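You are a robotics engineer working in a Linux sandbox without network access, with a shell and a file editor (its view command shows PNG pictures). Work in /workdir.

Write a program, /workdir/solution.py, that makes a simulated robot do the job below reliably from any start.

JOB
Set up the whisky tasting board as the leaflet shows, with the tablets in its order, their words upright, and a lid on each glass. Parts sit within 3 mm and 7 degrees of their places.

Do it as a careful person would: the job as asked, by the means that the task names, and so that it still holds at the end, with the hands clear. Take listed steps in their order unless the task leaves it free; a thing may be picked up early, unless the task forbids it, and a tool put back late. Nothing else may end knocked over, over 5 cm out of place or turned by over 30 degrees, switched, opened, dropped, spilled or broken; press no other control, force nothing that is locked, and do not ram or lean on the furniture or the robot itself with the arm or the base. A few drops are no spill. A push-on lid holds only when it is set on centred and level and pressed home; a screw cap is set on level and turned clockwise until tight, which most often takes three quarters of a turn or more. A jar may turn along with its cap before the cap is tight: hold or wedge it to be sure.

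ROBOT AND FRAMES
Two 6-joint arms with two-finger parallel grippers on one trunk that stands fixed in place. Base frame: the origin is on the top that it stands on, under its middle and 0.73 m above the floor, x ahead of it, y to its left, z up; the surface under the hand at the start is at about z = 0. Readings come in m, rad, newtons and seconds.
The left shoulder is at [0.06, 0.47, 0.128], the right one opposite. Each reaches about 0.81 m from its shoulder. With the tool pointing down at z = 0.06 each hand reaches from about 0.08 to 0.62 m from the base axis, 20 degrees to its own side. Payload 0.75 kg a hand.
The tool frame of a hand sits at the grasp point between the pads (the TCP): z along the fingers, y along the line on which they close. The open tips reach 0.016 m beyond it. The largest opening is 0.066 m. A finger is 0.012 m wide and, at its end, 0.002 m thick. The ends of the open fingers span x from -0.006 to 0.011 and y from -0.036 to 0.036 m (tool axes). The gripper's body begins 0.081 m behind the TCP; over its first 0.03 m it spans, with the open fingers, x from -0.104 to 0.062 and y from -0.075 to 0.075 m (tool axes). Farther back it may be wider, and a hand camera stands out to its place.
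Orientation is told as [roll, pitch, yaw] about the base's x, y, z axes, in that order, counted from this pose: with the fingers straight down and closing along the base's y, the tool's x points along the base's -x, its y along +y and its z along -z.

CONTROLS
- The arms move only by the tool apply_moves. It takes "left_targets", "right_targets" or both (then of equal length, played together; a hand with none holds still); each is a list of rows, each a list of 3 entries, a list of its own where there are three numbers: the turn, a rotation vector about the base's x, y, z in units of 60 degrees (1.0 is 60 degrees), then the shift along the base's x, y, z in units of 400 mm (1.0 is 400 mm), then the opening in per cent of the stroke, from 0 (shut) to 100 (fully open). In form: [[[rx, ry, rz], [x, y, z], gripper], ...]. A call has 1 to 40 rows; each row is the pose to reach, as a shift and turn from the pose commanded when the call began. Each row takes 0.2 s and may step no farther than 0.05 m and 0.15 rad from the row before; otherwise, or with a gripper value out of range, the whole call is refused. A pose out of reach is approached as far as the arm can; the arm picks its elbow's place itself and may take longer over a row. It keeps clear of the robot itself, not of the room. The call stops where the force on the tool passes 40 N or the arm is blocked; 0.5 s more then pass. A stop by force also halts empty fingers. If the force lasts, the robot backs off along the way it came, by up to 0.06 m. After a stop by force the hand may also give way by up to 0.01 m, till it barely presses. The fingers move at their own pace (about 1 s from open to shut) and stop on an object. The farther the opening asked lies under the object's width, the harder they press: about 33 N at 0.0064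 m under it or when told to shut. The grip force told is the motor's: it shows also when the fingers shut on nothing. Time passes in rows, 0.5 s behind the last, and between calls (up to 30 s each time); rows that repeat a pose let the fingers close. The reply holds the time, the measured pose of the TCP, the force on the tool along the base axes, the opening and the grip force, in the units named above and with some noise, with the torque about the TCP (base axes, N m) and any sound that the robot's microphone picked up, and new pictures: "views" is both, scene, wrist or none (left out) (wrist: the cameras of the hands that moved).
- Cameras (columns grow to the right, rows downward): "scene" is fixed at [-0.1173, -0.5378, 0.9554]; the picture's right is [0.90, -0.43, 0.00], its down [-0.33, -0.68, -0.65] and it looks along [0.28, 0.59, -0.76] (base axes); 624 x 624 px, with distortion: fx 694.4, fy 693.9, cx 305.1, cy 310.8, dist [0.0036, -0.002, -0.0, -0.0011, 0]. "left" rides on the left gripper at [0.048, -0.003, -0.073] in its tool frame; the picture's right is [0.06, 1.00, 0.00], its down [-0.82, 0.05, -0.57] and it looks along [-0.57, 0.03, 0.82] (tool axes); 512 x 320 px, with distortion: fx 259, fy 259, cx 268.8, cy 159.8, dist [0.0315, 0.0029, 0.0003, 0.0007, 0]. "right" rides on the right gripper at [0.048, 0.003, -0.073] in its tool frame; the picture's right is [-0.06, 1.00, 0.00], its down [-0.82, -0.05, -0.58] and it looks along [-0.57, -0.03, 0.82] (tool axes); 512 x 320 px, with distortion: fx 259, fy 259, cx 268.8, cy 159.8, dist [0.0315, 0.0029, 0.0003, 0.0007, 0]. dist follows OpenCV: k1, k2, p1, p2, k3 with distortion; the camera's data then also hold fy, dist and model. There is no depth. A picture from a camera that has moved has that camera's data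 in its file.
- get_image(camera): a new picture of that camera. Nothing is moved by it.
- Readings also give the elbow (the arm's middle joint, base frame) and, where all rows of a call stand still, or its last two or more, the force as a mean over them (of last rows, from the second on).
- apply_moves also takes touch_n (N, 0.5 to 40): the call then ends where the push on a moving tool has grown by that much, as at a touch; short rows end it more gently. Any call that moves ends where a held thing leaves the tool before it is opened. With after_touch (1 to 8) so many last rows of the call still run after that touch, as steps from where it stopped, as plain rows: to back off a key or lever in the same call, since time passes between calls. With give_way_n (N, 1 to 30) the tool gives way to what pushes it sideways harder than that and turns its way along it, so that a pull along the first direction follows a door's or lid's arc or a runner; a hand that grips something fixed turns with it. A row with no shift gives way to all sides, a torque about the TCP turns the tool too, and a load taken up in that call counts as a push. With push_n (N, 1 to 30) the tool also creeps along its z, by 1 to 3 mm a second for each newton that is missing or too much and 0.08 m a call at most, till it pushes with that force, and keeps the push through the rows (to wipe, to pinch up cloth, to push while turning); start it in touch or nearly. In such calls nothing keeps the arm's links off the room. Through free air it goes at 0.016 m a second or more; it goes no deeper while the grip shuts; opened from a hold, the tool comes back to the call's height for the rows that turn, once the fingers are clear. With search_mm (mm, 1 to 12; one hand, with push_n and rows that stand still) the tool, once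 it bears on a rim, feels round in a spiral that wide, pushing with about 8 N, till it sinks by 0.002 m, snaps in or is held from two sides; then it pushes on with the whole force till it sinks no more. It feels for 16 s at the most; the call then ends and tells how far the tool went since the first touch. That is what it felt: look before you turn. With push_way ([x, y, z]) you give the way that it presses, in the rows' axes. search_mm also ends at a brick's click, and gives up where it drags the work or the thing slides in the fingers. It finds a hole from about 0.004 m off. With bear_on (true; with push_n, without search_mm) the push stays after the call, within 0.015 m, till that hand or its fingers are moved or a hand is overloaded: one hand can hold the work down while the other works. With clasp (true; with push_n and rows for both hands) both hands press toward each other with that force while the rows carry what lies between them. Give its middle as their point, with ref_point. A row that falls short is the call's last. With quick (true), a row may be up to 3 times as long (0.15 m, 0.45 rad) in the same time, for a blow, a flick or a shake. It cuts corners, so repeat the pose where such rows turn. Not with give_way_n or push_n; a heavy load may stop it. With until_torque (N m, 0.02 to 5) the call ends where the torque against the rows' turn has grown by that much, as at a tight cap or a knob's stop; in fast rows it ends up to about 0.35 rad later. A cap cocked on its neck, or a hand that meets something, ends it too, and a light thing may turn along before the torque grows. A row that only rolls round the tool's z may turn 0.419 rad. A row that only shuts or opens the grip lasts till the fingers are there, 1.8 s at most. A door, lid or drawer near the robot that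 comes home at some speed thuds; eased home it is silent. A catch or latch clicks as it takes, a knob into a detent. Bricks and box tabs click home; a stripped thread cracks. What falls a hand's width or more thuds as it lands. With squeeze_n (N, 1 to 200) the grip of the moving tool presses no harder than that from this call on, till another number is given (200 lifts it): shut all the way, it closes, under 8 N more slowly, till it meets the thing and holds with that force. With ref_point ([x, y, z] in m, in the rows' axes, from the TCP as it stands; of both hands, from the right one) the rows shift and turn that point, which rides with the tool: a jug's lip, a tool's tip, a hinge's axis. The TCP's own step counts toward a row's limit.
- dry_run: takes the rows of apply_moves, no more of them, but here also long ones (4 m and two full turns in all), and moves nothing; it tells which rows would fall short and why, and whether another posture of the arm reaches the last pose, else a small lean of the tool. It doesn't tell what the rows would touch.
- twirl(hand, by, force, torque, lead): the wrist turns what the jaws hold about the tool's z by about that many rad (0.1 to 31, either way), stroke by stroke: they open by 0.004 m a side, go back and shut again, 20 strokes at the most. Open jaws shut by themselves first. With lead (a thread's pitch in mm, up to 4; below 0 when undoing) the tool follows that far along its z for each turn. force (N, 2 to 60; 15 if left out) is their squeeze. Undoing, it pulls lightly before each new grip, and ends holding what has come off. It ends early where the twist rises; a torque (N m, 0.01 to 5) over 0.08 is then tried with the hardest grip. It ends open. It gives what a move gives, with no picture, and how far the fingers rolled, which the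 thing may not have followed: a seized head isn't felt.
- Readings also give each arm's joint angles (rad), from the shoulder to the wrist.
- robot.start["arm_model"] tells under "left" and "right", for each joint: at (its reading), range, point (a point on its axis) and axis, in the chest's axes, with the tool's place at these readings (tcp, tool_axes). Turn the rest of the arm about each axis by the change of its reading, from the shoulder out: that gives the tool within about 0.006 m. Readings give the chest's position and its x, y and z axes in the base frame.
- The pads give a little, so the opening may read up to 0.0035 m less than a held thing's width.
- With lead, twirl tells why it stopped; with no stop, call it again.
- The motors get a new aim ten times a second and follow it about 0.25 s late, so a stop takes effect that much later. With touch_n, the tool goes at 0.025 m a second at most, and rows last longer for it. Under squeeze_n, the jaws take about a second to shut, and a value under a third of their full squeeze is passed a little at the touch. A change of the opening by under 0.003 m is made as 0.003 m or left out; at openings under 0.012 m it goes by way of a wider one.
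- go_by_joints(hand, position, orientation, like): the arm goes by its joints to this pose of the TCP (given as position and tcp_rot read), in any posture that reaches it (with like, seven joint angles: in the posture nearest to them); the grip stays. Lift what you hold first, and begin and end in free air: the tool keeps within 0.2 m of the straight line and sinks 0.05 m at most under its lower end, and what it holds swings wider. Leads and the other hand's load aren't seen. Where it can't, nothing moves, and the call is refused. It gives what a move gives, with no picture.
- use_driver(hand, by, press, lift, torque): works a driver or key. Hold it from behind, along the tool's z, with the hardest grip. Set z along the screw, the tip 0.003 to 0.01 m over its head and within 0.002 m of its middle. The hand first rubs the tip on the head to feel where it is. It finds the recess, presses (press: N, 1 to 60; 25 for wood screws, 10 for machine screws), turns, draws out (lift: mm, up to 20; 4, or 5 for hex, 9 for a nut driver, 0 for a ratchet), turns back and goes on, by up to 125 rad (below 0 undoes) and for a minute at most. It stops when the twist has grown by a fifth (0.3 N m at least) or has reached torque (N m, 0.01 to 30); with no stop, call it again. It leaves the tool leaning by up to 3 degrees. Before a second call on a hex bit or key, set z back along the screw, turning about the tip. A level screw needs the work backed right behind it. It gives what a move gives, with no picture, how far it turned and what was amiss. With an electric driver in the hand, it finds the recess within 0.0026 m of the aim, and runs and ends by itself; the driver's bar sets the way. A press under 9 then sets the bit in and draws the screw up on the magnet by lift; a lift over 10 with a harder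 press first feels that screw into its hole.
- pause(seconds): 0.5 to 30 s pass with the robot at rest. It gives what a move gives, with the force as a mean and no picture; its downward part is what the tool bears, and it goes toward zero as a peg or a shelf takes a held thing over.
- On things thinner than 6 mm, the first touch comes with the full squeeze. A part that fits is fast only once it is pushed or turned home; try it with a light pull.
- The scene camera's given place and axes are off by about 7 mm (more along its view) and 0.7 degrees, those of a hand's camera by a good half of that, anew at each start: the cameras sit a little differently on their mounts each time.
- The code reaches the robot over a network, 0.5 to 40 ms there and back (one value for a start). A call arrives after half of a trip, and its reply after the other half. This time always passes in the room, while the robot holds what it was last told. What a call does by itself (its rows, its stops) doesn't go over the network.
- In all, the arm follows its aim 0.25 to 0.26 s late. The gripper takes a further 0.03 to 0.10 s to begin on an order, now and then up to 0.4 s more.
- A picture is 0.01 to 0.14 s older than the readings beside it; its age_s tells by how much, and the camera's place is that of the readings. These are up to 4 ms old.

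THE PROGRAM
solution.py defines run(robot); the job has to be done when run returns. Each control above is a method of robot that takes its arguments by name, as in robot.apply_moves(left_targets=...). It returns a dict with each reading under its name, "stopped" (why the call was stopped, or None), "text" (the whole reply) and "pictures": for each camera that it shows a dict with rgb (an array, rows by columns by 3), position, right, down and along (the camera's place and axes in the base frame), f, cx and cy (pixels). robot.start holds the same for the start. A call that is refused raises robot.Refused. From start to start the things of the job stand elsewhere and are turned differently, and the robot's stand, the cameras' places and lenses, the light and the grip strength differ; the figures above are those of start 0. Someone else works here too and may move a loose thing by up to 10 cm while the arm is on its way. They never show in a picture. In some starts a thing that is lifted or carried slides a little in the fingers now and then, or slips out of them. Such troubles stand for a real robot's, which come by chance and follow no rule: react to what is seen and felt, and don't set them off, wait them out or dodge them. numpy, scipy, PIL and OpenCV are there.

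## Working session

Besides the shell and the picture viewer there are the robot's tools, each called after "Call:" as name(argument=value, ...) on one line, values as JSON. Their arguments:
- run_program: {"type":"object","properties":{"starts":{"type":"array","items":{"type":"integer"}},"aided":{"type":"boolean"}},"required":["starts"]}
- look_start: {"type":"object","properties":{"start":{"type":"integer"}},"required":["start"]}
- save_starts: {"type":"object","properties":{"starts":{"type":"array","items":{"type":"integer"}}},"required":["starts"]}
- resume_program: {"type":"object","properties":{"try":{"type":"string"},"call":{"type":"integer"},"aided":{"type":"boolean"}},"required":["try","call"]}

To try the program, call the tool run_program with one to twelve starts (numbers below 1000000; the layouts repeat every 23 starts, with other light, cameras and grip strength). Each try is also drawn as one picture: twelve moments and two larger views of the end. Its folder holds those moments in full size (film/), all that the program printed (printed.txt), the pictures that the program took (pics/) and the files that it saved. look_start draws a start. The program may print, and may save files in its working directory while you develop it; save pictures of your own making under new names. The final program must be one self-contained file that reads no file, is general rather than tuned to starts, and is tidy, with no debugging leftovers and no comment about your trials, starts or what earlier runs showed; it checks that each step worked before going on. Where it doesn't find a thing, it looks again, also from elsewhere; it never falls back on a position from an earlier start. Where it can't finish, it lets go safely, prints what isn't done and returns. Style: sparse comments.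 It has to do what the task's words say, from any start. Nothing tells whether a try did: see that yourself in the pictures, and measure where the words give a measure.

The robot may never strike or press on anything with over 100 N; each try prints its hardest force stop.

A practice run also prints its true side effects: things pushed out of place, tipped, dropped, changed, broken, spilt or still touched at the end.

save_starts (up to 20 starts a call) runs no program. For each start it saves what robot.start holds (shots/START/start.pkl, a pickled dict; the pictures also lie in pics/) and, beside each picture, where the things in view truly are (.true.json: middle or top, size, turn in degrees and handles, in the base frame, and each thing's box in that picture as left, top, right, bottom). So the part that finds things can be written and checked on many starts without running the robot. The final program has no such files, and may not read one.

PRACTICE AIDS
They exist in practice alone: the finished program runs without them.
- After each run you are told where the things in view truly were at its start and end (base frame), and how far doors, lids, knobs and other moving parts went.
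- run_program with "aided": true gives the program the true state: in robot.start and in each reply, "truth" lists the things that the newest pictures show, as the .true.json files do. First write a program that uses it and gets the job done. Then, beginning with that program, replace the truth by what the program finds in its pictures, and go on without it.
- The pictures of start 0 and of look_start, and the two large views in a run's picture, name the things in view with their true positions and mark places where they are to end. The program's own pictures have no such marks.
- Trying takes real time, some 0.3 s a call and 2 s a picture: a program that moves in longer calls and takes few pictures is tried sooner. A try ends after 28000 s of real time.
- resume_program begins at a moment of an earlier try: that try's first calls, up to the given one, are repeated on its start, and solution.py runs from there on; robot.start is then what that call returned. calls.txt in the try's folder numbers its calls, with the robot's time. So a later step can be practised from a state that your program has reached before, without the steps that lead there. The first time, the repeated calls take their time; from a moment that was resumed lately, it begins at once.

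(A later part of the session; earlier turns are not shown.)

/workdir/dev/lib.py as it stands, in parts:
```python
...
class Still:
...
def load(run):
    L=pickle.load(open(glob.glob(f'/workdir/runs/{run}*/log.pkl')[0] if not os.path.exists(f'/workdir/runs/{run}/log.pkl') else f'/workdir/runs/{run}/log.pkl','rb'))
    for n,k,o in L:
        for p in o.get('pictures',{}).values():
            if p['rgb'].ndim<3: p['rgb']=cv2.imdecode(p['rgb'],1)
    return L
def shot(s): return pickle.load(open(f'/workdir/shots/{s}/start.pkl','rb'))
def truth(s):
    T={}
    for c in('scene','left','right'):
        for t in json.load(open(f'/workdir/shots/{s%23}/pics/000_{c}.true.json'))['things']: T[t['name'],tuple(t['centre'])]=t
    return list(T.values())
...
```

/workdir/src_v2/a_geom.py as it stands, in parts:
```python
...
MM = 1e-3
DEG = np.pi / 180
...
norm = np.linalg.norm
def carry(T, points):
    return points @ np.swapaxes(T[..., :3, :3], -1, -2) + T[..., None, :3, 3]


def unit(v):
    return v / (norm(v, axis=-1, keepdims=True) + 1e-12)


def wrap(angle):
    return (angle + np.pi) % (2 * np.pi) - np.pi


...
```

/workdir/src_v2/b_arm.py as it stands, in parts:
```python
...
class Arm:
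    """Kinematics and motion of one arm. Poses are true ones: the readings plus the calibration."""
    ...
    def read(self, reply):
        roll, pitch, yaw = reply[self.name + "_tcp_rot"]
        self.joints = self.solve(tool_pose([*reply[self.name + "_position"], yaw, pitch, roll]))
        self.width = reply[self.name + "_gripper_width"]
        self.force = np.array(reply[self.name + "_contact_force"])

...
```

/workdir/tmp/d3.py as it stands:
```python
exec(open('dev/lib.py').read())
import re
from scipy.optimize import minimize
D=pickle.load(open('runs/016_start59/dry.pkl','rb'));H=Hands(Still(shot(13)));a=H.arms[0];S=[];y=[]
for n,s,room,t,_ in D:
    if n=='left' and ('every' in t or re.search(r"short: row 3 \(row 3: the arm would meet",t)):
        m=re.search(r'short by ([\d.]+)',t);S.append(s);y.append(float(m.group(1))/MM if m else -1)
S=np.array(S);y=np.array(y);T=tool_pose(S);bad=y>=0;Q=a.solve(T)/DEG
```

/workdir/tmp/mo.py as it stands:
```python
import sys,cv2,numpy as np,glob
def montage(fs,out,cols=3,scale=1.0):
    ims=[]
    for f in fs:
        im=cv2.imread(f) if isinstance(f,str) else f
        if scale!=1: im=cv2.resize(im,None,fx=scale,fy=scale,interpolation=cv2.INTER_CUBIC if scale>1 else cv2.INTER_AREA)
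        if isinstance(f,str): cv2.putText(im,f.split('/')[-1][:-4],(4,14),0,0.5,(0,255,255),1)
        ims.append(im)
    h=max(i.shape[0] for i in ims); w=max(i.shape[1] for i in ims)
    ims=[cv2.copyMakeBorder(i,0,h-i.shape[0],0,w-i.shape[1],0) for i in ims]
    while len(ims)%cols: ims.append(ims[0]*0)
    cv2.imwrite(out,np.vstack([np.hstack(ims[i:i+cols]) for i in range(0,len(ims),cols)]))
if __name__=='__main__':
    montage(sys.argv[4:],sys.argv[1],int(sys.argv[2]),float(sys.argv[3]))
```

```bash
cd /workdir && cat > tmp/n1.py <<'E'
exec(open('dev/lib.py').read())
for k in range(23):
    s=shot(k);a=Arm(Still(s),'left');b=Arm(Still(s),'right');o=[]
    for t in truth(k):
        c=np.array(t['centre']);d=norm(c[:2]-a.shoulder[:2]);e=norm(c[:2])
        if t['name'] in('tasting board',) : o.append('B(%.0f,%.0f,%.0f)'%(c[0]/MM,c[1]/MM,t['yaw']))
        elif min(d,e)<.22 or d>.5: o.append('%s(%.0f,%.0f) d%.0f t%.0f'%(t['name'][:12],c[0]/MM,c[1]/MM,d/MM,e/MM))
    print(k,a.shoulder.round(3),'; '.join(o))
E
python3 tmp/n1.py
```

```text
0 [0.06 0.47 0.13] B(381,131,-80); nosing lid(98,150) d322 t179; nosing lid(152,46) d434 t159; nosing glass(410,-148) d710 t436; nosing lid(118,-120) d593 t168; blue tablet(213,340) d201 t401; little jug(225,-60) d555 t233; perished sea(408,-490) d1021 t638; optic top(408,-410) d946 t578; sight glass(408,-330) d872 t525; optic leafle(577,-370) d986 t685; corked nut(408,-260) d809 t484
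1 [0.06 0.47 0.13] B(368,138,-80); nosing lid(141,133) d347 t194; nosing glass(412,-113) d681 t427; nosing lid(171,18) d465 t172; blue tablet(213,340) d201 t401; little jug(230,-88) d583 t246; perished sea(408,-490) d1021 t638; optic top(408,-410) d946 t578; sight glass(408,-330) d872 t525; new seal(278,-490) d984 t563; optic leafle(577,-370) d986 t685
2 [0.06 0.47 0.13] B(394,156,81); nosing lid(258,497) d200 t560; nosing glass(352,-113) d652 t370; nosing lid(148,-77) d554 t167; perished sea(458,-490) d1039 t671; optic top(458,-410) d966 t615; sight glass(458,-330) d894 t565; optic leafle(627,-370) d1014 t728; corked nut(458,-260) d832 t527
3 [0.06 0.47 0.13] B(370,177,-89); nosing glass(96,194) d278 t216; nosing lid(60,97) d373 t114; nosing glass(223,-7) d504 t223; nosing lid(116,-74) d547 t138; blue tablet(213,340) d201 t401; little jug(143,105) d374 t177; perished sea(408,-490) d1021 t638; optic top(408,-410) d946 t578; sight glass(408,-330) d872 t525; new seal(278,-490) d984 t563; optic leafle(577,-370) d986 t685
4 [0.06 0.47 0.13] B(341,132,-108); nosing lid(140,278) d208 t311; nosing lid(142,-101) d577 t174; nosing glass(405,-171) d728 t440; nosing lid(128,100) d376 t162; blue tablet(213,340) d201 t401; little jug(314,-108) d632 t332; perished sea(408,-490) d1021 t638; optic top(408,-410) d946 t578; sight glass(408,-330) d873 t525; new seal(278,-490) d985 t563; optic leafle(577,-370) d987 t685
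5 [0.06 0.47 0.13] B(446,225,-95); nosing glass(116,338) d143 t357; nosing lid(298,19) d510 t299; nosing lid(349,-68) d611 t356; nosing glass(430,-119) d696 t446; nosing lid(465,-8) d627 t465; blue tablet(263,390) d218 t470; little jug(106,108) d365 t151; scrap tray(328,-185) d708 t377; sight glass(458,-280) d849 t537; tasting boar(627,210) d624 t661
6 [0.06 0.47 0.13] B(330,178,-96); nosing lid(233,-47) d545 t238; nosing glass(388,-148) d700 t415; nosing lid(105,105) d368 t148; blue tablet(213,340) d201 t401; little jug(138,-156) d631 t208; scrap tray(278,-235) d738 t364; tasting boar(554,140) d594 t571; corked nut(408,-260) d809 t484; sight glass(408,-330) d872 t525
7 [0.06 0.47 0.13] B(374,216,-86); yellow table(213,320) d214 t384; nosing lid(257,-2) d512 t257; nosing glass(364,-14) d572 t364; nosing lid(428,-143) d715 t451; blue tablet(213,390) d173 t444; little jug(131,33) d443 t135; perished sea(408,-440) d974 t600; optic top(408,-360) d900 t544; optic leafle(577,-320) d944 t660; sight glass(408,-280) d827 t495; corked nut(408,-210) d764 t459
8 [0.06 0.47 0.13] B(402,234,-91); nosing lid(421,-152) d719 t448; nosing glass(516,-30) d676 t517; nosing lid(328,-13) d552 t328; blue tablet(263,390) d218 t470; scrap tray(328,-185) d707 t377; corked nut(458,-210) d788 t504; tasting boar(586,250) d570 t637; sight glass(458,-280) d849 t537; optic top(458,-360) d920 t583
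9 [0.06 0.47 0.13] B(359,205,-89); nosing glass(490,-64) d686 t494; nosing lid(477,141) d531 t497; blue tablet(263,390) d218 t470; little jug(310,-69) d594 t318; perished sea(458,-440) d993 t635; optic top(458,-360) d920 t583; sight glass(458,-280) d849 t537; optic leafle(627,-320) d972 t704; corked nut(458,-210) d788 t504
10 [0.06 0.47 0.13] B(410,158,-94); nosing glass(200,310) d213 t369; nosing lid(218,11) d486 t218; nosing glass(436,-70) d658 t442; nosing lid(107,-39) d511 t114; little jug(289,-126) d639 t315; scrap tray(328,-235) d754 t403; tasting boar(607,107) d657 t616; corked nut(458,-260) d832 t527; sight glass(458,-330) d894 t565; optic top(458,-410) d966 t615
11 [0.06 0.47 0.13] B(360,113,-89); nosing lid(53,260) d210 t265; nosing glass(494,-112) d726 t507; nosing lid(126,39) d436 t132; blue tablet(213,340) d201 t401; little jug(200,-57) d545 t208; perished sea(408,-490) d1021 t638; optic top(408,-410) d946 t578; sight glass(408,-330) d872 t525; optic leafle(577,-370) d986 t685; corked nut(408,-260) d809 t484
12 [0.06 0.47 0.13] B(416,213,-92); nosing lid(123,80) d395 t147; nosing glass(445,-95) d684 t455; blue tablet(263,390) d218 t470; little jug(335,-19) d561 t336; scrap tray(328,-185) d708 t377; corked nut(458,-210) d788 t504; tasting boar(596,146) d626 t614; sight glass(458,-280) d849 t537; optic top(458,-360) d920 t583
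13 [0.06 0.47 0.13] B(374,202,-87); nosing glass(565,449) d506 t722; nosing lid(269,-69) d578 t278; nosing glass(382,-115) d668 t399; nosing lid(177,-68) d551 t190; blue tablet(213,340) d201 t401; little jug(141,76) d402 t160; perished sea(408,-490) d1021 t638; optic top(408,-410) d946 t578; sight glass(408,-330) d873 t525; new seal(278,-490) d985 t563; optic leafle(577,-370) d986 t685
14 [0.06 0.47 0.13] B(286,153,76); nosing lid(353,-68) d613 t359; nosing glass(55,284) d186 t289; nosing lid(127,-146) d620 t194; nosing glass(434,-108) d689 t447; nosing lid(61,116) d354 t131; blue tablet(163,340) d166 t377; little jug(242,-89) d588 t258; optic leafle(527,-370) d961 t644; perished sea(358,-490) d1005 t607; optic top(358,-410) d929 t544; sight glass(358,-330) d854 t487; corked nut(358,-260) d789 t442
15 [0.06 0.47 0.13] B(364,255,-89); nosing glass(131,338) d150 t362; nosing lid(73,113) d357 t135; yellow table(213,320) d214 t384; nosing glass(380,6) d564 t380; nosing lid(179,68) d419 t191; blue tablet(213,390) d173 t444; little jug(239,-68) d567 t248; perished sea(408,-440) d974 t600; optic top(408,-360) d900 t544; new seal(278,-440) d936 t520; optic leafle(577,-320) d944 t660; sight glass(408,-280) d827 t495
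16 [0.06 0.47 0.13] B(384,223,-104); nosing lid(343,-13) d560 t343; nosing lid(117,347) d136 t366; nosing glass(445,-54) d650 t448; nosing lid(141,61) d417 t154; blue tablet(263,390) d218 t470; little jug(163,-58) d538 t173; perished sea(458,-440) d993 t635; new seal(328,-440) d949 t549; optic top(458,-360) d921 t583; sight glass(458,-280) d849 t537; optic leafle(627,-320) d972 t704
17 [0.06 0.47 0.13] B(369,168,-77); nosing lid(97,163) d309 t190; nosing glass(276,443) d218 t522; nosing lid(141,-108) d584 t178; nosing glass(333,-89) d622 t345; nosing lid(118,28) d446 t121; blue tablet(213,340) d201 t401; little jug(404,-177) d733 t441; perished sea(408,-490) d1021 t638; optic top(408,-410) d946 t578; sight glass(408,-330) d873 t525; optic leafle(577,-370) d986 t685; corked nut(408,-260) d809 t484
18 [0.06 0.47 0.13] B(350,134,96); nosing lid(382,-175) d721 t420; nosing glass(171,111) d376 t204; nosing lid(117,-94) d567 t150; blue tablet(213,340) d201 t401; little jug(280,-104) d615 t299; scrap tray(278,-235) d738 t364; tasting boar(577,160) d603 t599; corked nut(408,-260) d809 t484; sight glass(408,-330) d872 t525
19 [0.06 0.47 0.13] B(383,158,-84); nosing lid(142,56) d422 t153; nosing lid(350,-109) d648 t367; blue tablet(213,340) d201 t401; little jug(153,-85) d563 t175; scrap tray(278,-235) d738 t364; tasting boar(577,160) d603 t599; corked nut(408,-260) d809 t484; sight glass(408,-330) d873 t525
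20 [0.06 0.47 0.13] B(359,208,84); nosing lid(136,316) d172 t344; nosing lid(170,35) d449 t174; nosing glass(340,-41) d583 t342; nosing lid(247,-43) d546 t251; blue tablet(213,340) d201 t401; little jug(141,-46) d522 t148; perished sea(408,-490) d1021 t638; optic top(408,-410) d946 t578; sight glass(408,-330) d872 t525; new seal(278,-490) d984 t563; optic leafle(577,-370) d986 t685
21 [0.06 0.47 0.13] B(410,203,-96); nosing glass(211,364) d184 t421; nosing lid(194,55) d436 t202; nosing glass(99,94) d378 t137; nosing lid(341,-24) d568 t342; blue tablet(263,390) d218 t470; little jug(450,-131) d716 t469; perished sea(458,-440) d993 t635; optic top(458,-360) d920 t583; sight glass(458,-280) d849 t537; optic leafle(627,-320) d972 t704; corked nut(458,-210) d788 t504
22 [0.06 0.47 0.13] B(323,168,-89); nosing lid(57,307) d163 t312; nosing lid(164,69) d414 t178; nosing glass(421,-66) d646 t426; nosing lid(128,-53) d527 t139; blue tablet(163,340) d166 t377; little jug(292,-100) d615 t309; optic leafle(527,-370) d961 t644; optic top(358,-410) d929 t544; perished sea(358,-490) d1005 t607; sight glass(358,-330) d854 t487; corked nut(358,-260) d788 t442
```

```bash
cd /workdir && cat > tmp/d5.py <<'E'
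exec(open('tmp/d3.py').read())
d=S[:,:2]-a.shoulder[:2];rad=norm(d,axis=1);ang=np.arctan2(d[:,1],d[:,0])
rel=wrap(S[:,3]-ang)/DEG
lean=-(T[:,:2,2]*unit(d)).sum(1)
for i in np.argsort(rad):
    if rad[i]<.15 and (not bad[i] or y[i]<6): print('r%.0f z%.0f ang%.0f rel%.0f pitch%.0f lean%.2f short%.0f'%(rad[i]/MM,S[i,2]/MM,ang[i]/DEG,rel[i],S[i,4]/DEG,lean[i],y[i]),Q[i].round())
print()
for i in np.argsort(-rad):
    if rad[i]>.17 and bad[i]: print('r%.0f z%.0f ang%.0f rel%.0f pitch%.0f lean%.2f short%.0f'%(rad[i]/MM,S[i,2]/MM,ang[i]/DEG,rel[i],S[i,4]/DEG,lean[i],y[i]),Q[i].round())
E
python3 tmp/d5.py | awk 'NR<=45 || NR%3==0' | head -100
```

```text
r115 z25 ang-108 rel4 pitch26 lean0.43 short-1 [-106.  -10.  150.   -1.   66.   -2.]
r120 z25 ang-105 rel4 pitch23 lean0.39 short-1 [-103.  -11.  150.   -1.   65.   -2.]
r120 z25 ang-65 rel-5 pitch32 lean0.52 short-1 [-68.  -4. 146.   2.  70.   2.]
r123 z40 ang-84 rel1 pitch7 lean0.12 short4 [-84. -29. 156.  -0.  60.  -1.]
r123 z25 ang-12 rel11 pitch28 lean0.46 short-1 [ -7.  -7. 147.  -3.  67.  -4.]
r123 z25 ang-67 rel-2 pitch38 lean0.61 short-1 [-68.   2. 142.   1.  74.   1.]
r124 z25 ang-109 rel2 pitch19 lean0.33 short-1 [-108.  -14.  151.   -1.   62.   -1.]
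r125 z25 ang-97 rel2 pitch21 lean0.36 short-1 [-96. -12. 150.  -0.  63.  -1.]
r125 z25 ang-86 rel5 pitch34 lean0.56 short-1 [-84.  -1. 144.  -1.  71.  -2.]
r126 z25 ang-20 rel21 pitch28 lean0.44 short-1 [-11.  -6. 147.  -6.  67.  -8.]
r128 z85 ang-66 rel-17 pitch9 lean0.15 short-1 [-69. -33. 149.   2.  73.  13.]
r130 z40 ang-111 rel10 pitch23 lean0.38 short-1 [-107.  -13.  147.   -3.   68.   -5.]
r130 z25 ang-118 rel-5 pitch3 lean0.05 short4 [-118.  -28.  159.    0.   52.    5.]
r131 z85 ang-51 rel1 pitch8 lean0.13 short-1 [-50. -33. 149.  -0.  72.  -1.]
r132 z40 ang-22 rel-8 pitch19 lean0.33 short-1 [-25. -15. 148.   2.  66.   4.]
r132 z40 ang16 rel-11 pitch7 lean0.11 short-1 [ 15. -27. 155.   1.  59.   8.]
r132 z40 ang-81 rel-8 pitch6 lean0.11 short-1 [-83. -27. 155.   1.  58.   6.]
r133 z40 ang27 rel3 pitch16 lean0.28 short-1 [ 28. -18. 150.  -1.  65.  -2.]
r133 z40 ang-14 rel30 pitch26 lean0.38 short-1 [ -2. -10. 146.  -8.  70. -13.]
r134 z25 ang-45 rel15 pitch20 lean0.34 short-1 [-40. -11. 149.  -4.  63.  -8.]
r135 z85 ang-63 rel25 pitch6 lean0.09 short4 [-60. -34. 149.  -2.  70. -21.]
r137 z25 ang-56 rel3 pitch31 lean0.51 short-1 [-55.  -2. 143.  -1.  70.  -1.]
r138 z25 ang-20 rel-11 pitch12 lean0.21 short-1 [-23. -17. 152.   2.  57.   7.]
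r138 z40 ang-32 rel22 pitch10 lean0.16 short-1 [-28. -23. 152.  -3.  60. -16.]
r139 z25 ang-54 rel-7 pitch11 lean0.19 short-1 [-55. -18. 153.   1.  57.   5.]
r139 z40 ang-31 rel-11 pitch7 lean0.12 short-1 [-32. -25. 153.   1.  58.   9.]
r139 z40 ang-116 rel-12 pitch4 lean0.08 short-1 [-117.  -27.  155.    1.   57.   10.]
r140 z40 ang-4 rel-8 pitch12 lean0.21 short-1 [ -5. -20. 150.   2.  62.   5.]
r141 z85 ang-21 rel32 pitch3 lean0.04 short-1 [-19. -35. 150.  -1.  68. -30.]
r141 z85 ang8 rel-140 pitch11 lean-0.15 short4 [ -5. -45. 155.  10.  63. 124.]
r141 z25 ang25 rel-7 pitch23 lean0.38 short-1 [ 22.  -8. 146.   2.  64.   3.]
r142 z25 ang-108 rel-18 pitch8 lean0.13 short-1 [-111.  -20.  154.    3.   54.   14.]
r143 z85 ang-43 rel133 pitch15 lean-0.18 short4 [ -23.  -44.  155.  -16.   64. -107.]
r144 z85 ang-94 rel141 pitch3 lean-0.04 short-1 [ -92.  -39.  151.   -2.   65. -137.]
r145 z85 ang-48 rel-36 pitch2 lean0.02 short-1 [-49. -35. 149.   1.  67.  34.]
r145 z85 ang-71 rel-28 pitch4 lean0.06 short-1 [-74. -33. 148.   2.  68.  25.]
r145 z25 ang-47 rel-10 pitch8 lean0.14 short-1 [-49. -19. 153.   1.  54.   7.]
r146 z85 ang-69 rel-18 pitch-0 lean-0.00 short-1 [-69. -36. 150.  -0.  66.  18.]
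r146 z85 ang14 rel25 pitch-4 lean-0.06 short-1 [ 11. -39. 152.   2.  64. -28.]
r146 z85 ang-64 rel93 pitch-35 lean0.03 short-1 [-100.  -20.  147.   27.   78. -142.]
r147 z85 ang-77 rel-29 pitch-5 lean-0.08 short-1 [-73. -40. 152.  -3.  64.  34.]
r147 z85 ang-88 rel86 pitch13 lean0.02 short5 [-71. -33. 149. -13.  69. -64.]
r147 z40 ang4 rel19 pitch21 lean0.34 short-1 [ 10. -11. 145.  -5.  67. -10.]
r148 z85 ang30 rel23 pitch-10 lean-0.16 short-1 [ 23. -44. 154.   6.  61. -32.]
r148 z85 ang-8 rel-69 pitch21 lean0.13 short-1 [-29. -25. 146.  16.  74.  42.]
r148 z85 ang7 rel-45 pitch-13 lean-0.16 short-1 [ 23. -43. 154. -13.  62.  66.]
r149 z85 ang-61 rel101 pitch28 lean-0.09 short4 [-26. -29. 151. -27.  73. -54.]
r149 z40 ang-128 rel42 pitch28 lean0.35 short5 [-112.   -7.  144.  -13.   70.  -19.]
r200 z40 ang-53 rel-26 pitch-34 lean-0.51 short8 [-27. -31. 166. -52.  34.  94.]
r196 z25 ang-45 rel60 pitch-26 lean-0.22 short3 [ -72.  -16.  155.   37.   45. -114.]
r193 z25 ang27 rel-63 pitch-39 lean-0.29 short17 [ 67.  -8. 156. -50.  54. 140.]
r193 z25 ang-8 rel130 pitch36 lean-0.38 short10 [ 30. -15. 161. -53.  47. -50.]
r191 z25 ang-129 rel137 pitch38 lean-0.45 short17 [-89. -17. 164. -59.  46. -49.]
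r189 z25 ang-68 rel5 pitch-25 lean-0.43 short9 [-73. -33. 167.  11.  22. -19.]
r188 z25 ang0 rel115 pitch35 lean-0.25 short11 [ 37. -11. 156. -45.  53. -44.]
r188 z25 ang-60 rel53 pitch-31 lean-0.31 short6 [ -93.  -18.  160.   45.   46. -121.]
r184 z25 ang21 rel118 pitch22 lean-0.18 short18 [ 45. -19. 156. -31.  45. -72.]
r183 z40 ang-30 rel130 pitch23 lean-0.25 short13 [ -6. -26. 158. -31.  46. -86.]
r182 z25 ang-31 rel71 pitch-21 lean-0.11 short9 [ -53.  -17.  154.   28.   48. -114.]
r181 z40 ang-109 rel121 pitch7 lean-0.07 short4 [-102.  -23.  152.   -9.   48. -107.]
r180 z40 ang-18 rel-50 pitch-10 lean-0.11 short4 [ -9. -25. 154. -12.  47.  68.]
r179 z25 ang21 rel36 pitch-22 lean-0.30 short19 [  1. -28. 162.  32.  37. -82.]
r178 z40 ang-124 rel103 pitch28 lean-0.11 short9 [-93. -16. 152. -33.  57. -51.]
r177 z25 ang25 rel-70 pitch-32 lean-0.18 short29 [ 60. -13. 156. -39.  54. 134.]
r175 z25 ang28 rel-48 pitch-31 lean-0.35 short37 [ 65. -22. 163. -46.  46. 120.]
r174 z40 ang12 rel-125 pitch38 lean-0.36 short27 [-33. -20. 161.  47.  56.  48.]
r173 z25 ang-93 rel82 pitch-11 lean-0.03 short6 [-106.  -19.  154.   15.   48. -106.]
r172 z40 ang-29 rel-54 pitch-27 lean-0.27 short22 [  2. -26. 159. -36.  50. 109.]
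r172 z40 ang-78 rel111 pitch19 lean-0.11 short4 [-56. -24. 155. -24.  52. -74.]
r172 z40 ang-12 rel32 pitch-34 lean-0.48 short18 [ -49.  -36.  168.   47.   45. -103.]
r170 z40 ang-63 rel99 pitch36 lean-0.10 short15 [-26. -11. 152. -35.  63. -39.]
```

```bash
cd /workdir && cat > tmp/d6.py <<'E'
exec(open('tmp/d3.py').read())
from scipy.special import expit
def clear(x,n):
    B=x[1:].reshape(n,4);B=np.vstack([B,B*[1,-1,1,1]])*MM;W=carry(T,B[:,:3])-a.shoulder*[1,1,0]
    return (np.sqrt(W[...,0]**2+W[...,1]**2+np.maximum(W[...,2]-x[0]*MM,0)**2)-B[:,3]).min(1)/MM
rng=np.random.default_rng(0)
for n in(1,2,3):
    best=None
    for t in range(12):
        x=np.r_[60,(np.array([-5,20,-50,145])+rng.normal(size=(n,4))*[20,20,30,8]).ravel()]
        for w in(4,1.5):
            r=minimize(lambda x:np.logaddexp(0,np.where(bad,1,-1)*clear(x,n)/w).sum()+1e-4*((x[1:].reshape(n,4)-[0,0,-50,140])**2).sum(),x,method='L-BFGS-B');x=r.x
        if best is None or r.fun<best.fun: best=r
    c=clear(best.x,n);print(n,round(best.fun,1),best.x.round(),'missed',(c[bad]>0).sum(),np.sort(c[bad])[-4:].round(1),'false',(c[~bad]<0).sum(),np.sort(c[~bad])[:4].round(1))
E
python3 tmp/d6.py
```

```text
1 309.6 [ 55.  -2.  27. -55. 154.] missed 43 [12.4 13.2 15.8 20.3] false 43 [-11.3 -11.2 -10.2  -9.5]
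2 173.4 [ 45.  -3.  34.  -6. 130.  -1.  31. -75. 157.] missed 32 [ 7.4  8.4  9.  14.5] false 32 [-9.8 -7.9 -6.5 -6.4]
3 131.4 [  46.   -1.   39.  -65.  148.   58.  -11. -112.  112.   -3.   34.   -7.  130.] missed 23 [6.3 6.8 7.4 7.8] false 24 [-11.8  -8.   -6.5  -5.7]
```

```bash
cd /workdir && python3 - <<'E'
import pickle,glob,collections,re
c=collections.Counter();ex={}
for f in sorted(glob.glob('runs/01[45]*/log.pkl')):
    L=pickle.load(open(f,'rb'))
    for i,(n,k,o) in enumerate(L[1:],1):
        for a,b in o.items():
            if a not in L[0][2] or (a=='stopped' and b):
                key=re.sub('left|right','H',a);c[key]+=1;ex.setdefault(key,[]).append((f[5:16],i,b))
for k,n in c.items():
    print(n,k,ex[k][0])
    if 'reach' in k or k=='stopped':
        print(collections.Counter(e[0] for e in ex[k]))
        for e in ex[k][:40:3]: print('    ',e)
E
```

```text
8005 H joints allow a turn about the tool's z of ('014_start48', 1, [2.793, -3.142])
4364 H_mean force ('014_start48', 2, [0.02, -0.23, -0.52])
4 stopped ('014_start50', 194, 'stopped in row 7 (left hand): the held thing left the tool; the commanded pose is now the measured one')
Counter({'014_start50': 1, '014_start51': 1, '015_start59': 1, '015_start62': 1})
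     ('014_start50', 194, 'stopped in row 7 (left hand): the held thing left the tool; the commanded pose is now the measured one')
     ('015_start62', 490, 'stopped in row 1 (left hand): the force on the tool passed its limit at 47 N (the readings are from after the stop); the commanded pose is now the measured one')
1 stopped in row 7 (H hand) ('014_start50', 194, 'the held thing left the tool; the commanded pose is now the measured one')
1 stopped in row 6 (H hand) ('014_start51', 235, 'the held thing left the tool; the commanded pose is now the measured one')
26 H hand out of reach, approached as far as the arm can ('015_start59', 66, 'row 1 (row 1: the arm is stretched; short by 0.006 m and 0.0 rad)')
Counter({'015_start59': 18, '015_start62': 8})
     ('015_start59', 66, 'row 1 (row 1: the arm is stretched; short by 0.006 m and 0.0 rad)')
     ('015_start59', 106, 'row 8 (row 8: joint 5 at its end (1 is at the shoulder); short by 0.007 m and 0.035 rad)')
     ('015_start59', 144, 'row 1 (row 1: joint 5 at its end (1 is at the shoulder); short by 0.031 m and 0.087 rad)')
     ('015_start59', 223, 'row 1 (row 1: joint 5 at its end (1 is at the shoulder); short by 0.044 m and 0.122 rad)')
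     ('015_start59', 232, 'row 1 (row 1: joint 5 at its end (1 is at the shoulder); short by 0.006 m and 0.052 rad)')
     ('015_start59', 238, 'row 30 (row 30: joint 5 at its end (1 is at the shoulder); short by 0.006 m and 0.035 rad)')
     ('015_start62', 371, "row 1 (row 1: the arm would meet the robot's body; short by 0.004 m and 0.0 rad)")
     ('015_start62', 396, "row 1 (row 1: the arm would meet the robot's body; short by 0.003 m and 0.0 rad)")
     ('015_start62', 422, "row 1 (row 1: the arm would meet the robot's body; short by 0.004 m and 0.0 rad)")
1 the H forearm leant on something, up to 20 N ('015_start59', 243, '')
176 stops so far ('015_start59', 243, 1)
1 stopped in row 25 (H hand) ('015_start59', 243, 'the arm was blocked; the commanded pose is now the measured one')
1 stopped in row 1 (H hand) ('015_start62', 490, 'the force on the tool passed its limit at 47 N (the readings are from after the stop); the commanded pose is now the measured one')
```

```bash
cd /workdir && sed -n '/^36[0-9] /,/^40[0-9] /p' runs/015_start62/notes.txt | head -60; python3 - <<'E'
import pickle,glob,collections,re
import numpy as np
L=pickle.load(open('runs/015_start62/log.pkl','rb'))
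for i in list(range(364,378))+list(range(484,492)):
    n,k,o=L[i]
    print(i,[np.round(np.array(r[1])*400,1) for r in k['left_targets'][-1:]],np.array(o['left_position'])*1000,o['left_contact_force'],[b[:90] for a,b in o.items() if 'reach' in a])
E
```

```text
360   step 2.00 [-0.5 -0.7  0.1  0.4 -0.   0.1] [-0.4  0.5  8.3] 1.70
362   slid? 0.74 50 0.75 50 [ 0.1  0.1 -0.  -0.   0.  -0. ]
362 in hand lid 0.94 50 [ 0.1  0.9 -0.   0.1 -0.1 -0.5] 14.50 
362 DOWN 0.07 1.67 [-0.4  0.3  0.1  0.4  0.  -0.4] [-2.1  0.4  1.6]
363 released [-0.1  0.  -0.  -0.2 -0.3 -0. ]
365 refit lid [1.0, 1.0] 70 [-0.1  0.2 -0.1 -1.1 -0.3 -0.6] 
365 board [0.85, 0.84] 20 [-0.   0.  -0.  -0.8 -0.1 -0. ] 
365 PLACED lid [-0.6  0.5  0.1 -0.8 -0.3 -1.1]
365 MOVE lid left 5.02 pitch 20.00 19.91 from [112.1  348.    -1.03] to [426.77 341.51 132.5 ] True
367 refit lid [0.99, 0.99] 68 [-0.  -0.1  0.   0.2  0.3 -3.4] 
369   step 4.00 [-0.8 -0.7  0.3  3.2 -2.  11.8] [1.3 1.3 2.8] 0.00
370   step 4.00 [-1.1 -0.8  0.1  2.9 -2.1 10.3] [ 1.1 -0.1  3.2] 2.50
371   step 4.00 [-1.1 -0.6  0.1  2.9 -2.1 10.2] [ 0.9 -0.3  3.1] 6.40
372   step 4.00 [-1.1 -0.6  0.1  2.9 -2.1 10.2] [-0.6 -0.7  4.2] 10.40
372 TROUBLE the fingers don't get round the lid
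387 refit lid [0.93, 0.93] 477 [ 0.   0.1  0.  -0.1 -0.5  2.6] 
387 refit jug [0.9, 0.9] 175 [-0.3  0.  -0.2 -0.4  0.1 -2. ] 
387 STATE yellow tablet[370 355   9] blue tablet[332 200   9] red tablet[351 278   9] glass[408 264  14] glass[389 186  14] lid[389 186 132] lid[408 264 132] lid[112 348  -2] jug[170 -60   0] glass[427 342  14]
387 MOVE lid left 5.18 pitch 20.00 19.95 from [112.15 347.76  -1.85] to [426.77 341.51 132.5 ] True
389 refit lid [1.0, 1.0] 74 [-0.  -0.   0.  -0.2  0.4 -3. ] 
391   step 4.00 [-0.9 -0.5  0.2  5.8 -3.7 21.2] [ 0.9 -0.4  3.4] 0.00
392   step 4.00 [-0.8 -0.6  0.3  5.4 -2.8 17.2] [ 0.3 -0.6  3.3] 0.00
393   step 4.00 [-0.8 -0.6  0.4  4.2 -2.4 14.1] [-0.3  0.7  2.9] 0.00
394   step 4.00 [-0.8 -0.6  0.4  3.4 -1.8 11.7] [1.  1.  2.6] 0.00
395   step 4.00 [-0.8 -0.6  0.4  3.3 -1.7 11.6] [-0.1  0.3  4.4] 3.90
396   step 4.00 [-0.8 -0.6  0.4  3.3 -1.7 11.6] [1.1 0.5 3.5] 7.90
397   step 4.00 [-0.8 -0.6  0.4  3.3 -1.7 11.6] [0.6 0.3 3.8] 11.90
397 TROUBLE the fingers don't get round the lid
402 tour no free way for the left arm
364 [array([-1.4,  2.1, 53.2])] [414.3 259.8 201.8] [0.3, -0.7, -3.2] []
365 [array([0., 0., 0.])] [414.2 259.8 202. ] [-0.4, -1.0, -3.6] []
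366 [array([-281.3,   71.5, -151.8])] [133.2 332.5  68.9] [2.3, -2.5, 1.1] []
367 [array([0., 0., 0.])] [133.1 332.6  68.6] [3.1, -2.4, 1.0] []
368 [array([-10.5,   5.8, -34.1])] [123.1 338.   36.3] [-0.1, -0.2, 3.4] []
369 [array([-0.8,  0.1, -4. ])] [122.3 337.8  32.7] [1.3, 1.3, 2.8] []
370 [array([-1. ,  0.8, -3.8])] [122.  337.7  31.2] [1.1, -0.1, 3.2] []
371 [array([-1.1,  0.9, -3.7])] [122.  337.7  31.1] [0.9, -0.3, 3.1] ["row 1 (row 1: the arm would meet the robot's body; short by 0.004 m and 0.0 rad)"]
372 [array([-1.3,  1.1, -3.6])] [122.  337.7  31.1] [-0.6, -0.7, 4.2] ["row 1 (row 1: the arm would meet the robot's body; short by 0.004 m and 0.0 rad)"]
373 [array([ 21.6, -13. ,  66.6])] [141.  327.7  90.6] [-0.1, -1.0, -3.6] []
374 [array([ 33.9, -42.4, 188.8])] [176.  284.  281.5] [-1.0, 4.4, -3.5] []
375 [array([0., 0., 0.])] [175.7 283.5 281.9] [-0.4, 4.4, -3.3] []
376 [array([-11.9, -63.9,  61.1])] [165.6 213.8 339.3] [0.7, -5.1, 3.9] []
377 [array([0., 0., 0.])] [165.8 213.9 339.2] [2.2, -5.0, 4.4] []
484 [array([-1.3,  0.2, -3.7])] [113.8 334.2  31.8] [1.0, -1.4, 2.3] []
485 [array([ 0.5,  1.3, -3.5])] [113.9 335.2  28.5] [1.0, -0.6, 3.0] []
486 [array([-0.8,  1.1, -3.4])] [113.2 335.6  25.3] [0.4, 0.3, 3.4] []
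487 [array([ 0.2,  1.2, -2.3])] [113.1 336.   24. ] [-1.2, -0.6, 18.9] []
488 [array([ 0.1,  0.4, -1.2])] [113.1 335.9  23.9] [-2.3, 0.0, 27.4] []
489 [array([-0.2,  0.7, -1.1])] [113.1 335.9  23.9] [-2.1, -2.9, 38.6] []
490 [array([-0.2,  0.7, -1.1])] [113.3 335.9  24. ] [1.0, 0.9, 10.5] []
491 [array([  5. , -18.3,  53.6])] [118.1 320.6  72.3] [1.1, -0.7, -4.3] []
```

```bash
cd /workdir && cat > tmp/n2.py <<'E'
import glob,re,numpy as np,collections
np.set_printoptions(precision=1,suppress=True,linewidth=200)
S=collections.defaultdict(list)
for f in sorted(glob.glob('runs/01[45]*/notes.txt')):
    N=open(f).read().splitlines();kind=None;seq=[]
    for l in N:
        w=l.split()
        if w[1]=='MOVE': kind=w[2] if w[2] in('glass','lid','jug') else 'tablet';seq=[];pitch=float(w[w.index('pitch')+1])
        v=lambda i=-1:np.array(list(map(float,re.findall(r'\[(.*?)\]',l)[i].split())))
        if kind and w[1]=='refit' and len(seq)<2: seq.append(v())
        if w[1:3]==['in','tool'] and len(seq)==2: seq.append(v())
        if w[1]=='gripped' and len(seq)==3: seq.append(v())
        if w[1:3]==['in','hand'] and len(seq)==4: seq.append(v());S[kind].append(seq)
for k,s in S.items():
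    s=np.array(s);print(k,len(s))
    for i,n in enumerate(['hover','near','intool','gripmove','inhand']): print('  ',n,'med',np.median(s[:,i],0),'p5',np.percentile(s[:,i,3:],5,axis=0),'p95',np.percentile(s[:,i,3:],95,axis=0))
E
python3 tmp/n2.py; grep -n "^4[78][0-9] \|^49[0-9] " runs/015_start62/notes.txt | cut -c1-150 | tail -22
```

```text
tablet 30
   hover med [ 0.  -0.1  0.   0.6  0.3 -0.6] p5 [-0.5  0.  -1.1] p95 [1.3 0.9 1.1]
   near med [0.  0.1 0.4 0.1 0.1 0.2] p5 [-0.2 -0.3 -0.1] p95 [0.5 0.4 0.9]
   intool med [-0.5  0.9 -0.4  0.6  0.4  0. ] p5 [ 0.2 -0.2 -1.9] p95 [1.3 1.  1. ]
   gripmove med [-0.5 -0.8  0.1 -0.2 -0.1 -0.2] p5 [-0.9 -0.6 -1.6] p95 [0.5 0.8 1. ]
   inhand med [ 0.4 -0.1  0.2  0.3  0.1 -0.6] p5 [-0.4 -0.6 -1.5] p95 [1.1 0.7 0.2]
glass 37
   hover med [ 0.   0.   0.   0.8 -0.5 -1.4] p5 [-0.6 -1.9 -2.1] p95 [ 1.7  1.3 -0.2]
   near med [ 0.  -0.2  0.   0.4 -0.1  1.4] p5 [-0.4 -1.1  0.3] p95 [1.2 0.9 1.8]
   intool med [-0.1  0.6 -0.1  0.5  0.2 -1.1] p5 [-1.5 -1.2 -4.1] p95 [1.7 2.1 0.4]
   gripmove med [-0.4 -0.4 -0.1  0.   0.1 -0.5] p5 [-0.7 -0.5 -2.7] p95 [0.9 1.  0.6]
   inhand med [0.  0.1 0.  0.  0.2 0. ] p5 [-1.1 -1.  -1.8] p95 [1.  2.  0.4]
lid 29
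   hover med [ 0.   0.   0.   0.5 -0.3 -0.6] p5 [-0.5 -0.9 -1.7] p95 [1.  0.7 0.6]
   near med [ 0.   0.   0.   0.2 -0.2  0.1] p5 [-0.3 -0.8 -0.4] p95 [0.6 0.4 1.4]
   intool med [-0.2  0.7  0.   0.   0.1  0.3] p5 [-1.1 -0.8 -0.6] p95 [0.9 0.6 1.1]
   gripmove med [-0.8 -0.2  0.   0.   0.  -0.2] p5 [-0.5 -1.1 -0.8] p95 [0.9 0.9 1.2]
   inhand med [-0.3  0.2  0.   0.2 -0.3 -0.5] p5 [-1.  -1.  -1.8] p95 [1.5 0.9 2.1]
jug 10
   hover med [ 0.  -0.2 -0.3  0.3 -0.1 -0.1] p5 [-0.4 -0.6 -0.7] p95 [0.8 0.5 0.3]
   near med [ 0.   0.  -0.3 -0.1  0.1  0.1] p5 [-0.4 -0.3 -0.3] p95 [0.2 0.5 0.7]
   intool med [-0.2  0.6  0.2  0.3  0.2 -0.6] p5 [ 0.  -1.1 -3.8] p95 [1.5 1.3 0.7]
   gripmove med [-0.3 -0.1  0.  -0.1 -0.2 -0.8] p5 [-0.6 -0.8 -3.8] p95 [0.3 0.7 0.1]
   inhand med [ 0.1  0.  -0.2  0.  -0.3  0. ] p5 [-0.6 -0.7 -0.2] p95 [0.5 0.2 0.2]
402:470 refit jug [0.88, 0.87] 212 [-0.2 -0.1  0.1  0.8  0.7 -0.1] 
403:470 STATE yellow tablet[370 355   9] blue tablet[332 200   9] red tablet[351 278   9] glass[408 264  14] glass[389 186  14] lid[389 186 132] lid[4
404:470 MOVE lid left 5.04 pitch 20.00 20.10 from [111.96 347.6   -1.  ] to [426.77 341.51 132.5 ] True
405:472 refit lid [1.0, 1.0] 71 [-0.1 -0.1  0.   0.4  0.1 -2.3] 
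406:474   step 4.00 [ -0.2   0.4   0.4   7.9 -13.7  45. ] [1.  0.1 2.1] 0.00
407:475   step 4.00 [ -0.2   0.4   0.3   5.  -12.6  41.4] [1.2 0.7 2.7] 0.00
408:476   step 4.00 [ -0.4   0.1   0.2   3.  -11.8  37.5] [ 1.1 -0.5  2.1] 0.00
409:477   step 4.00 [ -0.6   0.1   0.2   2.6 -11.4  34.5] [0.3 0.5 3.1] 0.00
410:478   step 4.00 [ -0.9  -0.    0.2   2.6 -10.3  30. ] [ 0.6 -0.3  2.7] 0.00
411:479   step 4.00 [-1.  -0.   0.2  1.8 -8.4 27. ] [ 0.  -0.4  3.6] 0.00
412:480   step 4.00 [-1.  -0.   0.2  1.4 -7.3 23.8] [ 0.1 -1.3  3.4] 0.00
413:481   step 4.00 [-1.1 -0.1  0.2  1.8 -6.2 21. ] [-0.5 -0.3  3.2] 0.00
414:482   step 4.00 [-1.2 -0.1  0.3  0.6 -3.2 16.4] [ 1.3 -1.6  2. ] 0.00
415:483   step 4.00 [-1.8 -0.2  0.2  0.9 -2.1 13.1] [-0.4 -0.8  2.1] 0.00
416:484   step 4.00 [-2.5 -0.3  0.2  0.4 -2.1  9.8] [ 1.  -1.4  2.3] 0.00
417:485   step 4.00 [-3.  -0.6  0.2  0.5 -1.   6.5] [ 1.  -0.6  3. ] 0.00
418:486   step 4.00 [-3.  -0.6  0.2 -0.2 -0.6  3.3] [0.4 0.3 3.4] 0.00
419:487   step 2.80 [-3.1 -0.6  0.2 -0.3 -0.2  2. ] [-1.2 -0.6 18.9] 0.00
420:488   step 1.40 [-3.  -0.7  0.2 -0.3 -0.3  1.9] [-2.3  0.  27.4] 1.40
421:489   step 1.40 [-3.2 -0.7  0.3 -0.3 -0.3  1.9] [-2.1 -2.9 38.6] 2.70
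422:490 STOPPED left stopped in row 1 (left hand): the force on the tool passed its limit at 47 N (the readings are from after the stop); the commande
423:490 TROUBLE the left hand was stopped
```

```bash
cd /workdir && python3 dev/sum.py 014; python3 dev/sum.py 015 | cut -c1-420
```

```text
014_start48 68:yel <85 slid 7deg 4mm s1.00> v-2 114:red v-1 148:blu <160 slid 1deg 6mm s1.00> v-0 184:gla v-0 226:gla v0 266:gla~R v-2 301:gla <314 slid 3deg 4mm s0.74> v-0 338:lid v-1 370:lid v-1 402:lid v-0 442:jug v2
014_start50 69:yel v-2 109:red v-1 147:blu v0 184:gla 
   [194 STOPPED left stopped in row 7 (left hand): the held thing left the tool; the commanded pose is now the measured one] 
   [194 TROUBLE lifting the glass was stopped] 
   [194 let go the glass is not in the fingers] 210:gla v-0 249:gla v8 <307 slid 2deg 7mm s0.81> v3 v8 
   [358 TROUBLE the glass is not in the fingers] 
   [358 let go the glass is not in the fingers]
014_start51 69:yel v-2 107:red v-0 146:blu v-1 187:gla v1 223:gla 
   [235 STOPPED left stopped in row 6 (left hand): the held thing left the tool; the commanded pose is now the measured one] 
   [235 TROUBLE the left arm was stopped on its way] 
   [235 let go the glass is not in the fingers] 251:gla v-3 295:gla~R v-0 326:gla v-6 <373 slid 1deg 6mm s0.86> v0 398:lid v-1 430:lid~R v-0 <459 refit 6mm s1.00> 459:lid v-1 491:lid <528 slid 4deg 1mm s1.00> v-2 531:jug v2
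014_start52 70:yel v-0 109:red v-0 149:blu v-0 199:gla v-0 236:gla v0 270:gla~R v1 304:gla v0 339:lid v-1 372:lid v-1 413:lid v-0 445:jugR v1 v1
014_start53 68:yel v-1 109:red v-1 151:blu v-1 190:gla v-1 223:gla v0 259:gla v0 297:lid v0 329:lid v-0 363:lid~R v-0 398:lid v-1 435:jug v2
014_start54 67:yel v-0 103:red v-2 140:blu v-0 180:gla v0 218:gla v0 253:gla~R <256 refit 2mm s0.49> v3 289:gla v0 323:lid v-0 355:lid v-1 389:lid~R v-0 <420 refit 8mm s0.97> 420:lid v-0 457:jug v2
015_start55 68:yel v-1 107:red v-2 143:blu v-0 179:gla v-0 220:gla~R v-0 248:gla v1 290:gla~ <302 slid 4deg 7mm s0.64> v2 322:gla v-0 362:lid v-1 395:lid v-2 430:lid v-0 461:jug~R v2 498:jug v1
015_start56 68:yel v-1 108:red v-1 152:blu v-0 197:gla v-0 235:gla v-0 282:gla~R v-0 319:gla v0 353:lid v-1 387:lid v0 418:lid v-1 451:jug~R v2 483:jug v1
015_start57 68:yel v-1 111:red v-1 153:blu v0 198:gla v-0 233:gla <268 slid 1deg 4mm s0.89> v-4 271:gla~R <280 refit 0mm s0.46> v-0 307:gla v0 340:lid v-0 371:lid v-1 405:lid v-0 441:jugR <444 refit 1mm s0.26> 
   [444 TROUBLE the jug is not where it was] 459:jugR v1
015_start58 68:yel v-0 112:red v-1 150:blu v-1 185:gla v-0 221:gla v-0 258:gla~R v1 285:gla v-0 319:lid v1 348:lid v-1 383:lid v-1 417:jug v1
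015_start59 67:yel v-0 105:red v-2 143:blu v-1 183:gla v0 221:gla~R 
   [229 TROUBLE the fingers don't get round the glass] 
   [243 STOPPED right stopped in row 25 (right hand): the arm was blocked; the commanded pose is now the measured one] 247:gla~R v-1 289:gla v0 
   [329 TROUBLE no way to bring the glass 1] 
   [344 TROUBLE no way to bring the glass 1] 
   [358 TROUBLE no way to bring the glass 1] 
   [372 TROUBLE no way to bring the glass 1] 
   [386 TROUBLE no way to bring the glass 1]
015_start60 67:yel v-0 102:red v-2 150:blu <165 slid 1deg 4mm s0.98> v-2 191:gla v-0 227:glaR v-0 265:gla v-1 300:lid v-1 342:lid~R <372 slid 18deg 4mm s0.94> <379 slid 16deg 4mm s0.94> v-3 382:lid v-2 419:lid~R v1 <454 refit 7mm s0.99> 454:lid v-2 489:jug v2
015_start61 68:yel v-3 106:red v-2 148:blu <163 slid 1deg 6mm s1.00> v-1 186:gla v-0 224:gla v0 264:gla v-0 299:lid v-1 331:lid v-0 369:lid v1 402:jug v2
015_start62 67:yel v-1 104:red v-2 141:blu v-1 182:gla v0 213:gla v-0 245:gla <252 refit 2mm s0.44> 
   [252 TROUBLE the glass is not where it was] 269:gla v1 303:lid v-0 334:lid v0 365:lid 
   [372 TROUBLE the fingers don't get round the lid] 387:lid 
   [397 TROUBLE the fingers don't get round the lid] 410:lid 
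   [423 TROUBLE the fingers don't get round the lid] 438:lid 
   [455 TROUBLE the fingers don't get round the lid] 470:lid 
   [490 STOPPED left stopped in row 1 (left hand): the force on the tool passed its limit at 47 N (the readings are from after the stop); the commanded po] 
   [490 TROUBLE the left hand was stopped]
015_start63 68:yel v-1 111:red v-2 150:blu v-1 189:gla v0 226:gla <241 slid 18deg 30mm s0.35> <249 slid 1deg 4mm s0.34> <257 slid 16deg 28mm s0.42> v9 <265 slid 3deg 8mm s0.53> v8 v8 v8 v8 v8 
   [368 TROUBLE the glass does not go home] v1 401:gla v0 445:gla v1 485:lid v0 518:lid v0 556:lid v-1 588:jugR v2
015_start64 69:yel v0 107:red v-1 147:gla~ v1 175:blu <190 slid 4deg 5mm s0.96> <198 slid 7deg 7mm s0.98> v4 v4 238:gla v1 277:gla v0 312:gla v0 345:lid v1 375:lid v-0 416:lid~R v0 <447 refit 6mm s1.00> 447:lid v-1 484:jug v2
```

```bash
cd /workdir && ls runs/015_start55 runs/015_start55/film | head -40; cat runs/015_start55/printed.txt | head; grep -h PLACED runs/01[45]*/notes.txt | python3 -c "
import sys,re,numpy as np,collections
D=collections.defaultdict(list)
for l in sys.stdin:
    k=l.split()[2];k=k if k in('glass','lid','jug') else 'tab';D[k].append(list(map(float,re.search(r'\[(.*)\]',l).group(1).split())))
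np.set_printoptions(precision=1,suppress=True,linewidth=200)
for k,v in D.items():
    v=np.array(v);print(k,len(v),'xy',np.sort(np.hypot(v[:,3],v[:,4]))[-8:],'med',np.median(v,0),'z',np.sort(v[:,5])[[0,1,-2,-1]],'yaw',np.abs(v[:,2]).max())
"
```

```text
runs/015_start55:
calls.txt
film
film.png
log.pkl
marks.pkl
notes.txt
pics
printed.txt
solution.py

runs/015_start55/film:
00_0s.png
01_30s.png
02_60s.png
03_101s.png
04_134s.png
05_202s.png
06_252s.png
07_312s.png
08_392s.png
09_511s.png
10_633s.png
11_742s.png
tab 48 xy [1.6 1.6 1.7 1.9 1.9 2.2 2.2 2.3] med [-0.3 -0.6 -0.2  0.5  0.  -0.3] z [-1.2 -1.2  0.6  1.9] yaw 1.2
glass 45 xy [1.6 1.6 1.8 1.9 2.  2.3 2.5 4.8] med [ 0.  -0.2  0.   0.2 -0.3 -1.1] z [-1.7 -1.7 -0.4 -0.3] yaw 0.6
lid 41 xy [1.9 2.  2.1 2.2 2.3 2.3 2.5 2.6] med [-0.1  0.3  0.1 -0.2  0.  -1.2] z [-3.5 -3.1 -0.3  0.5] yaw 0.8
jug 13 xy [1.  1.1 1.2 1.3 1.3 1.3 1.8 1.9] med [ 0.1 -0.1  0.4  0.1 -0.5  1.7] z [0.7 1.5 2.3 2.3] yaw 2.8
```

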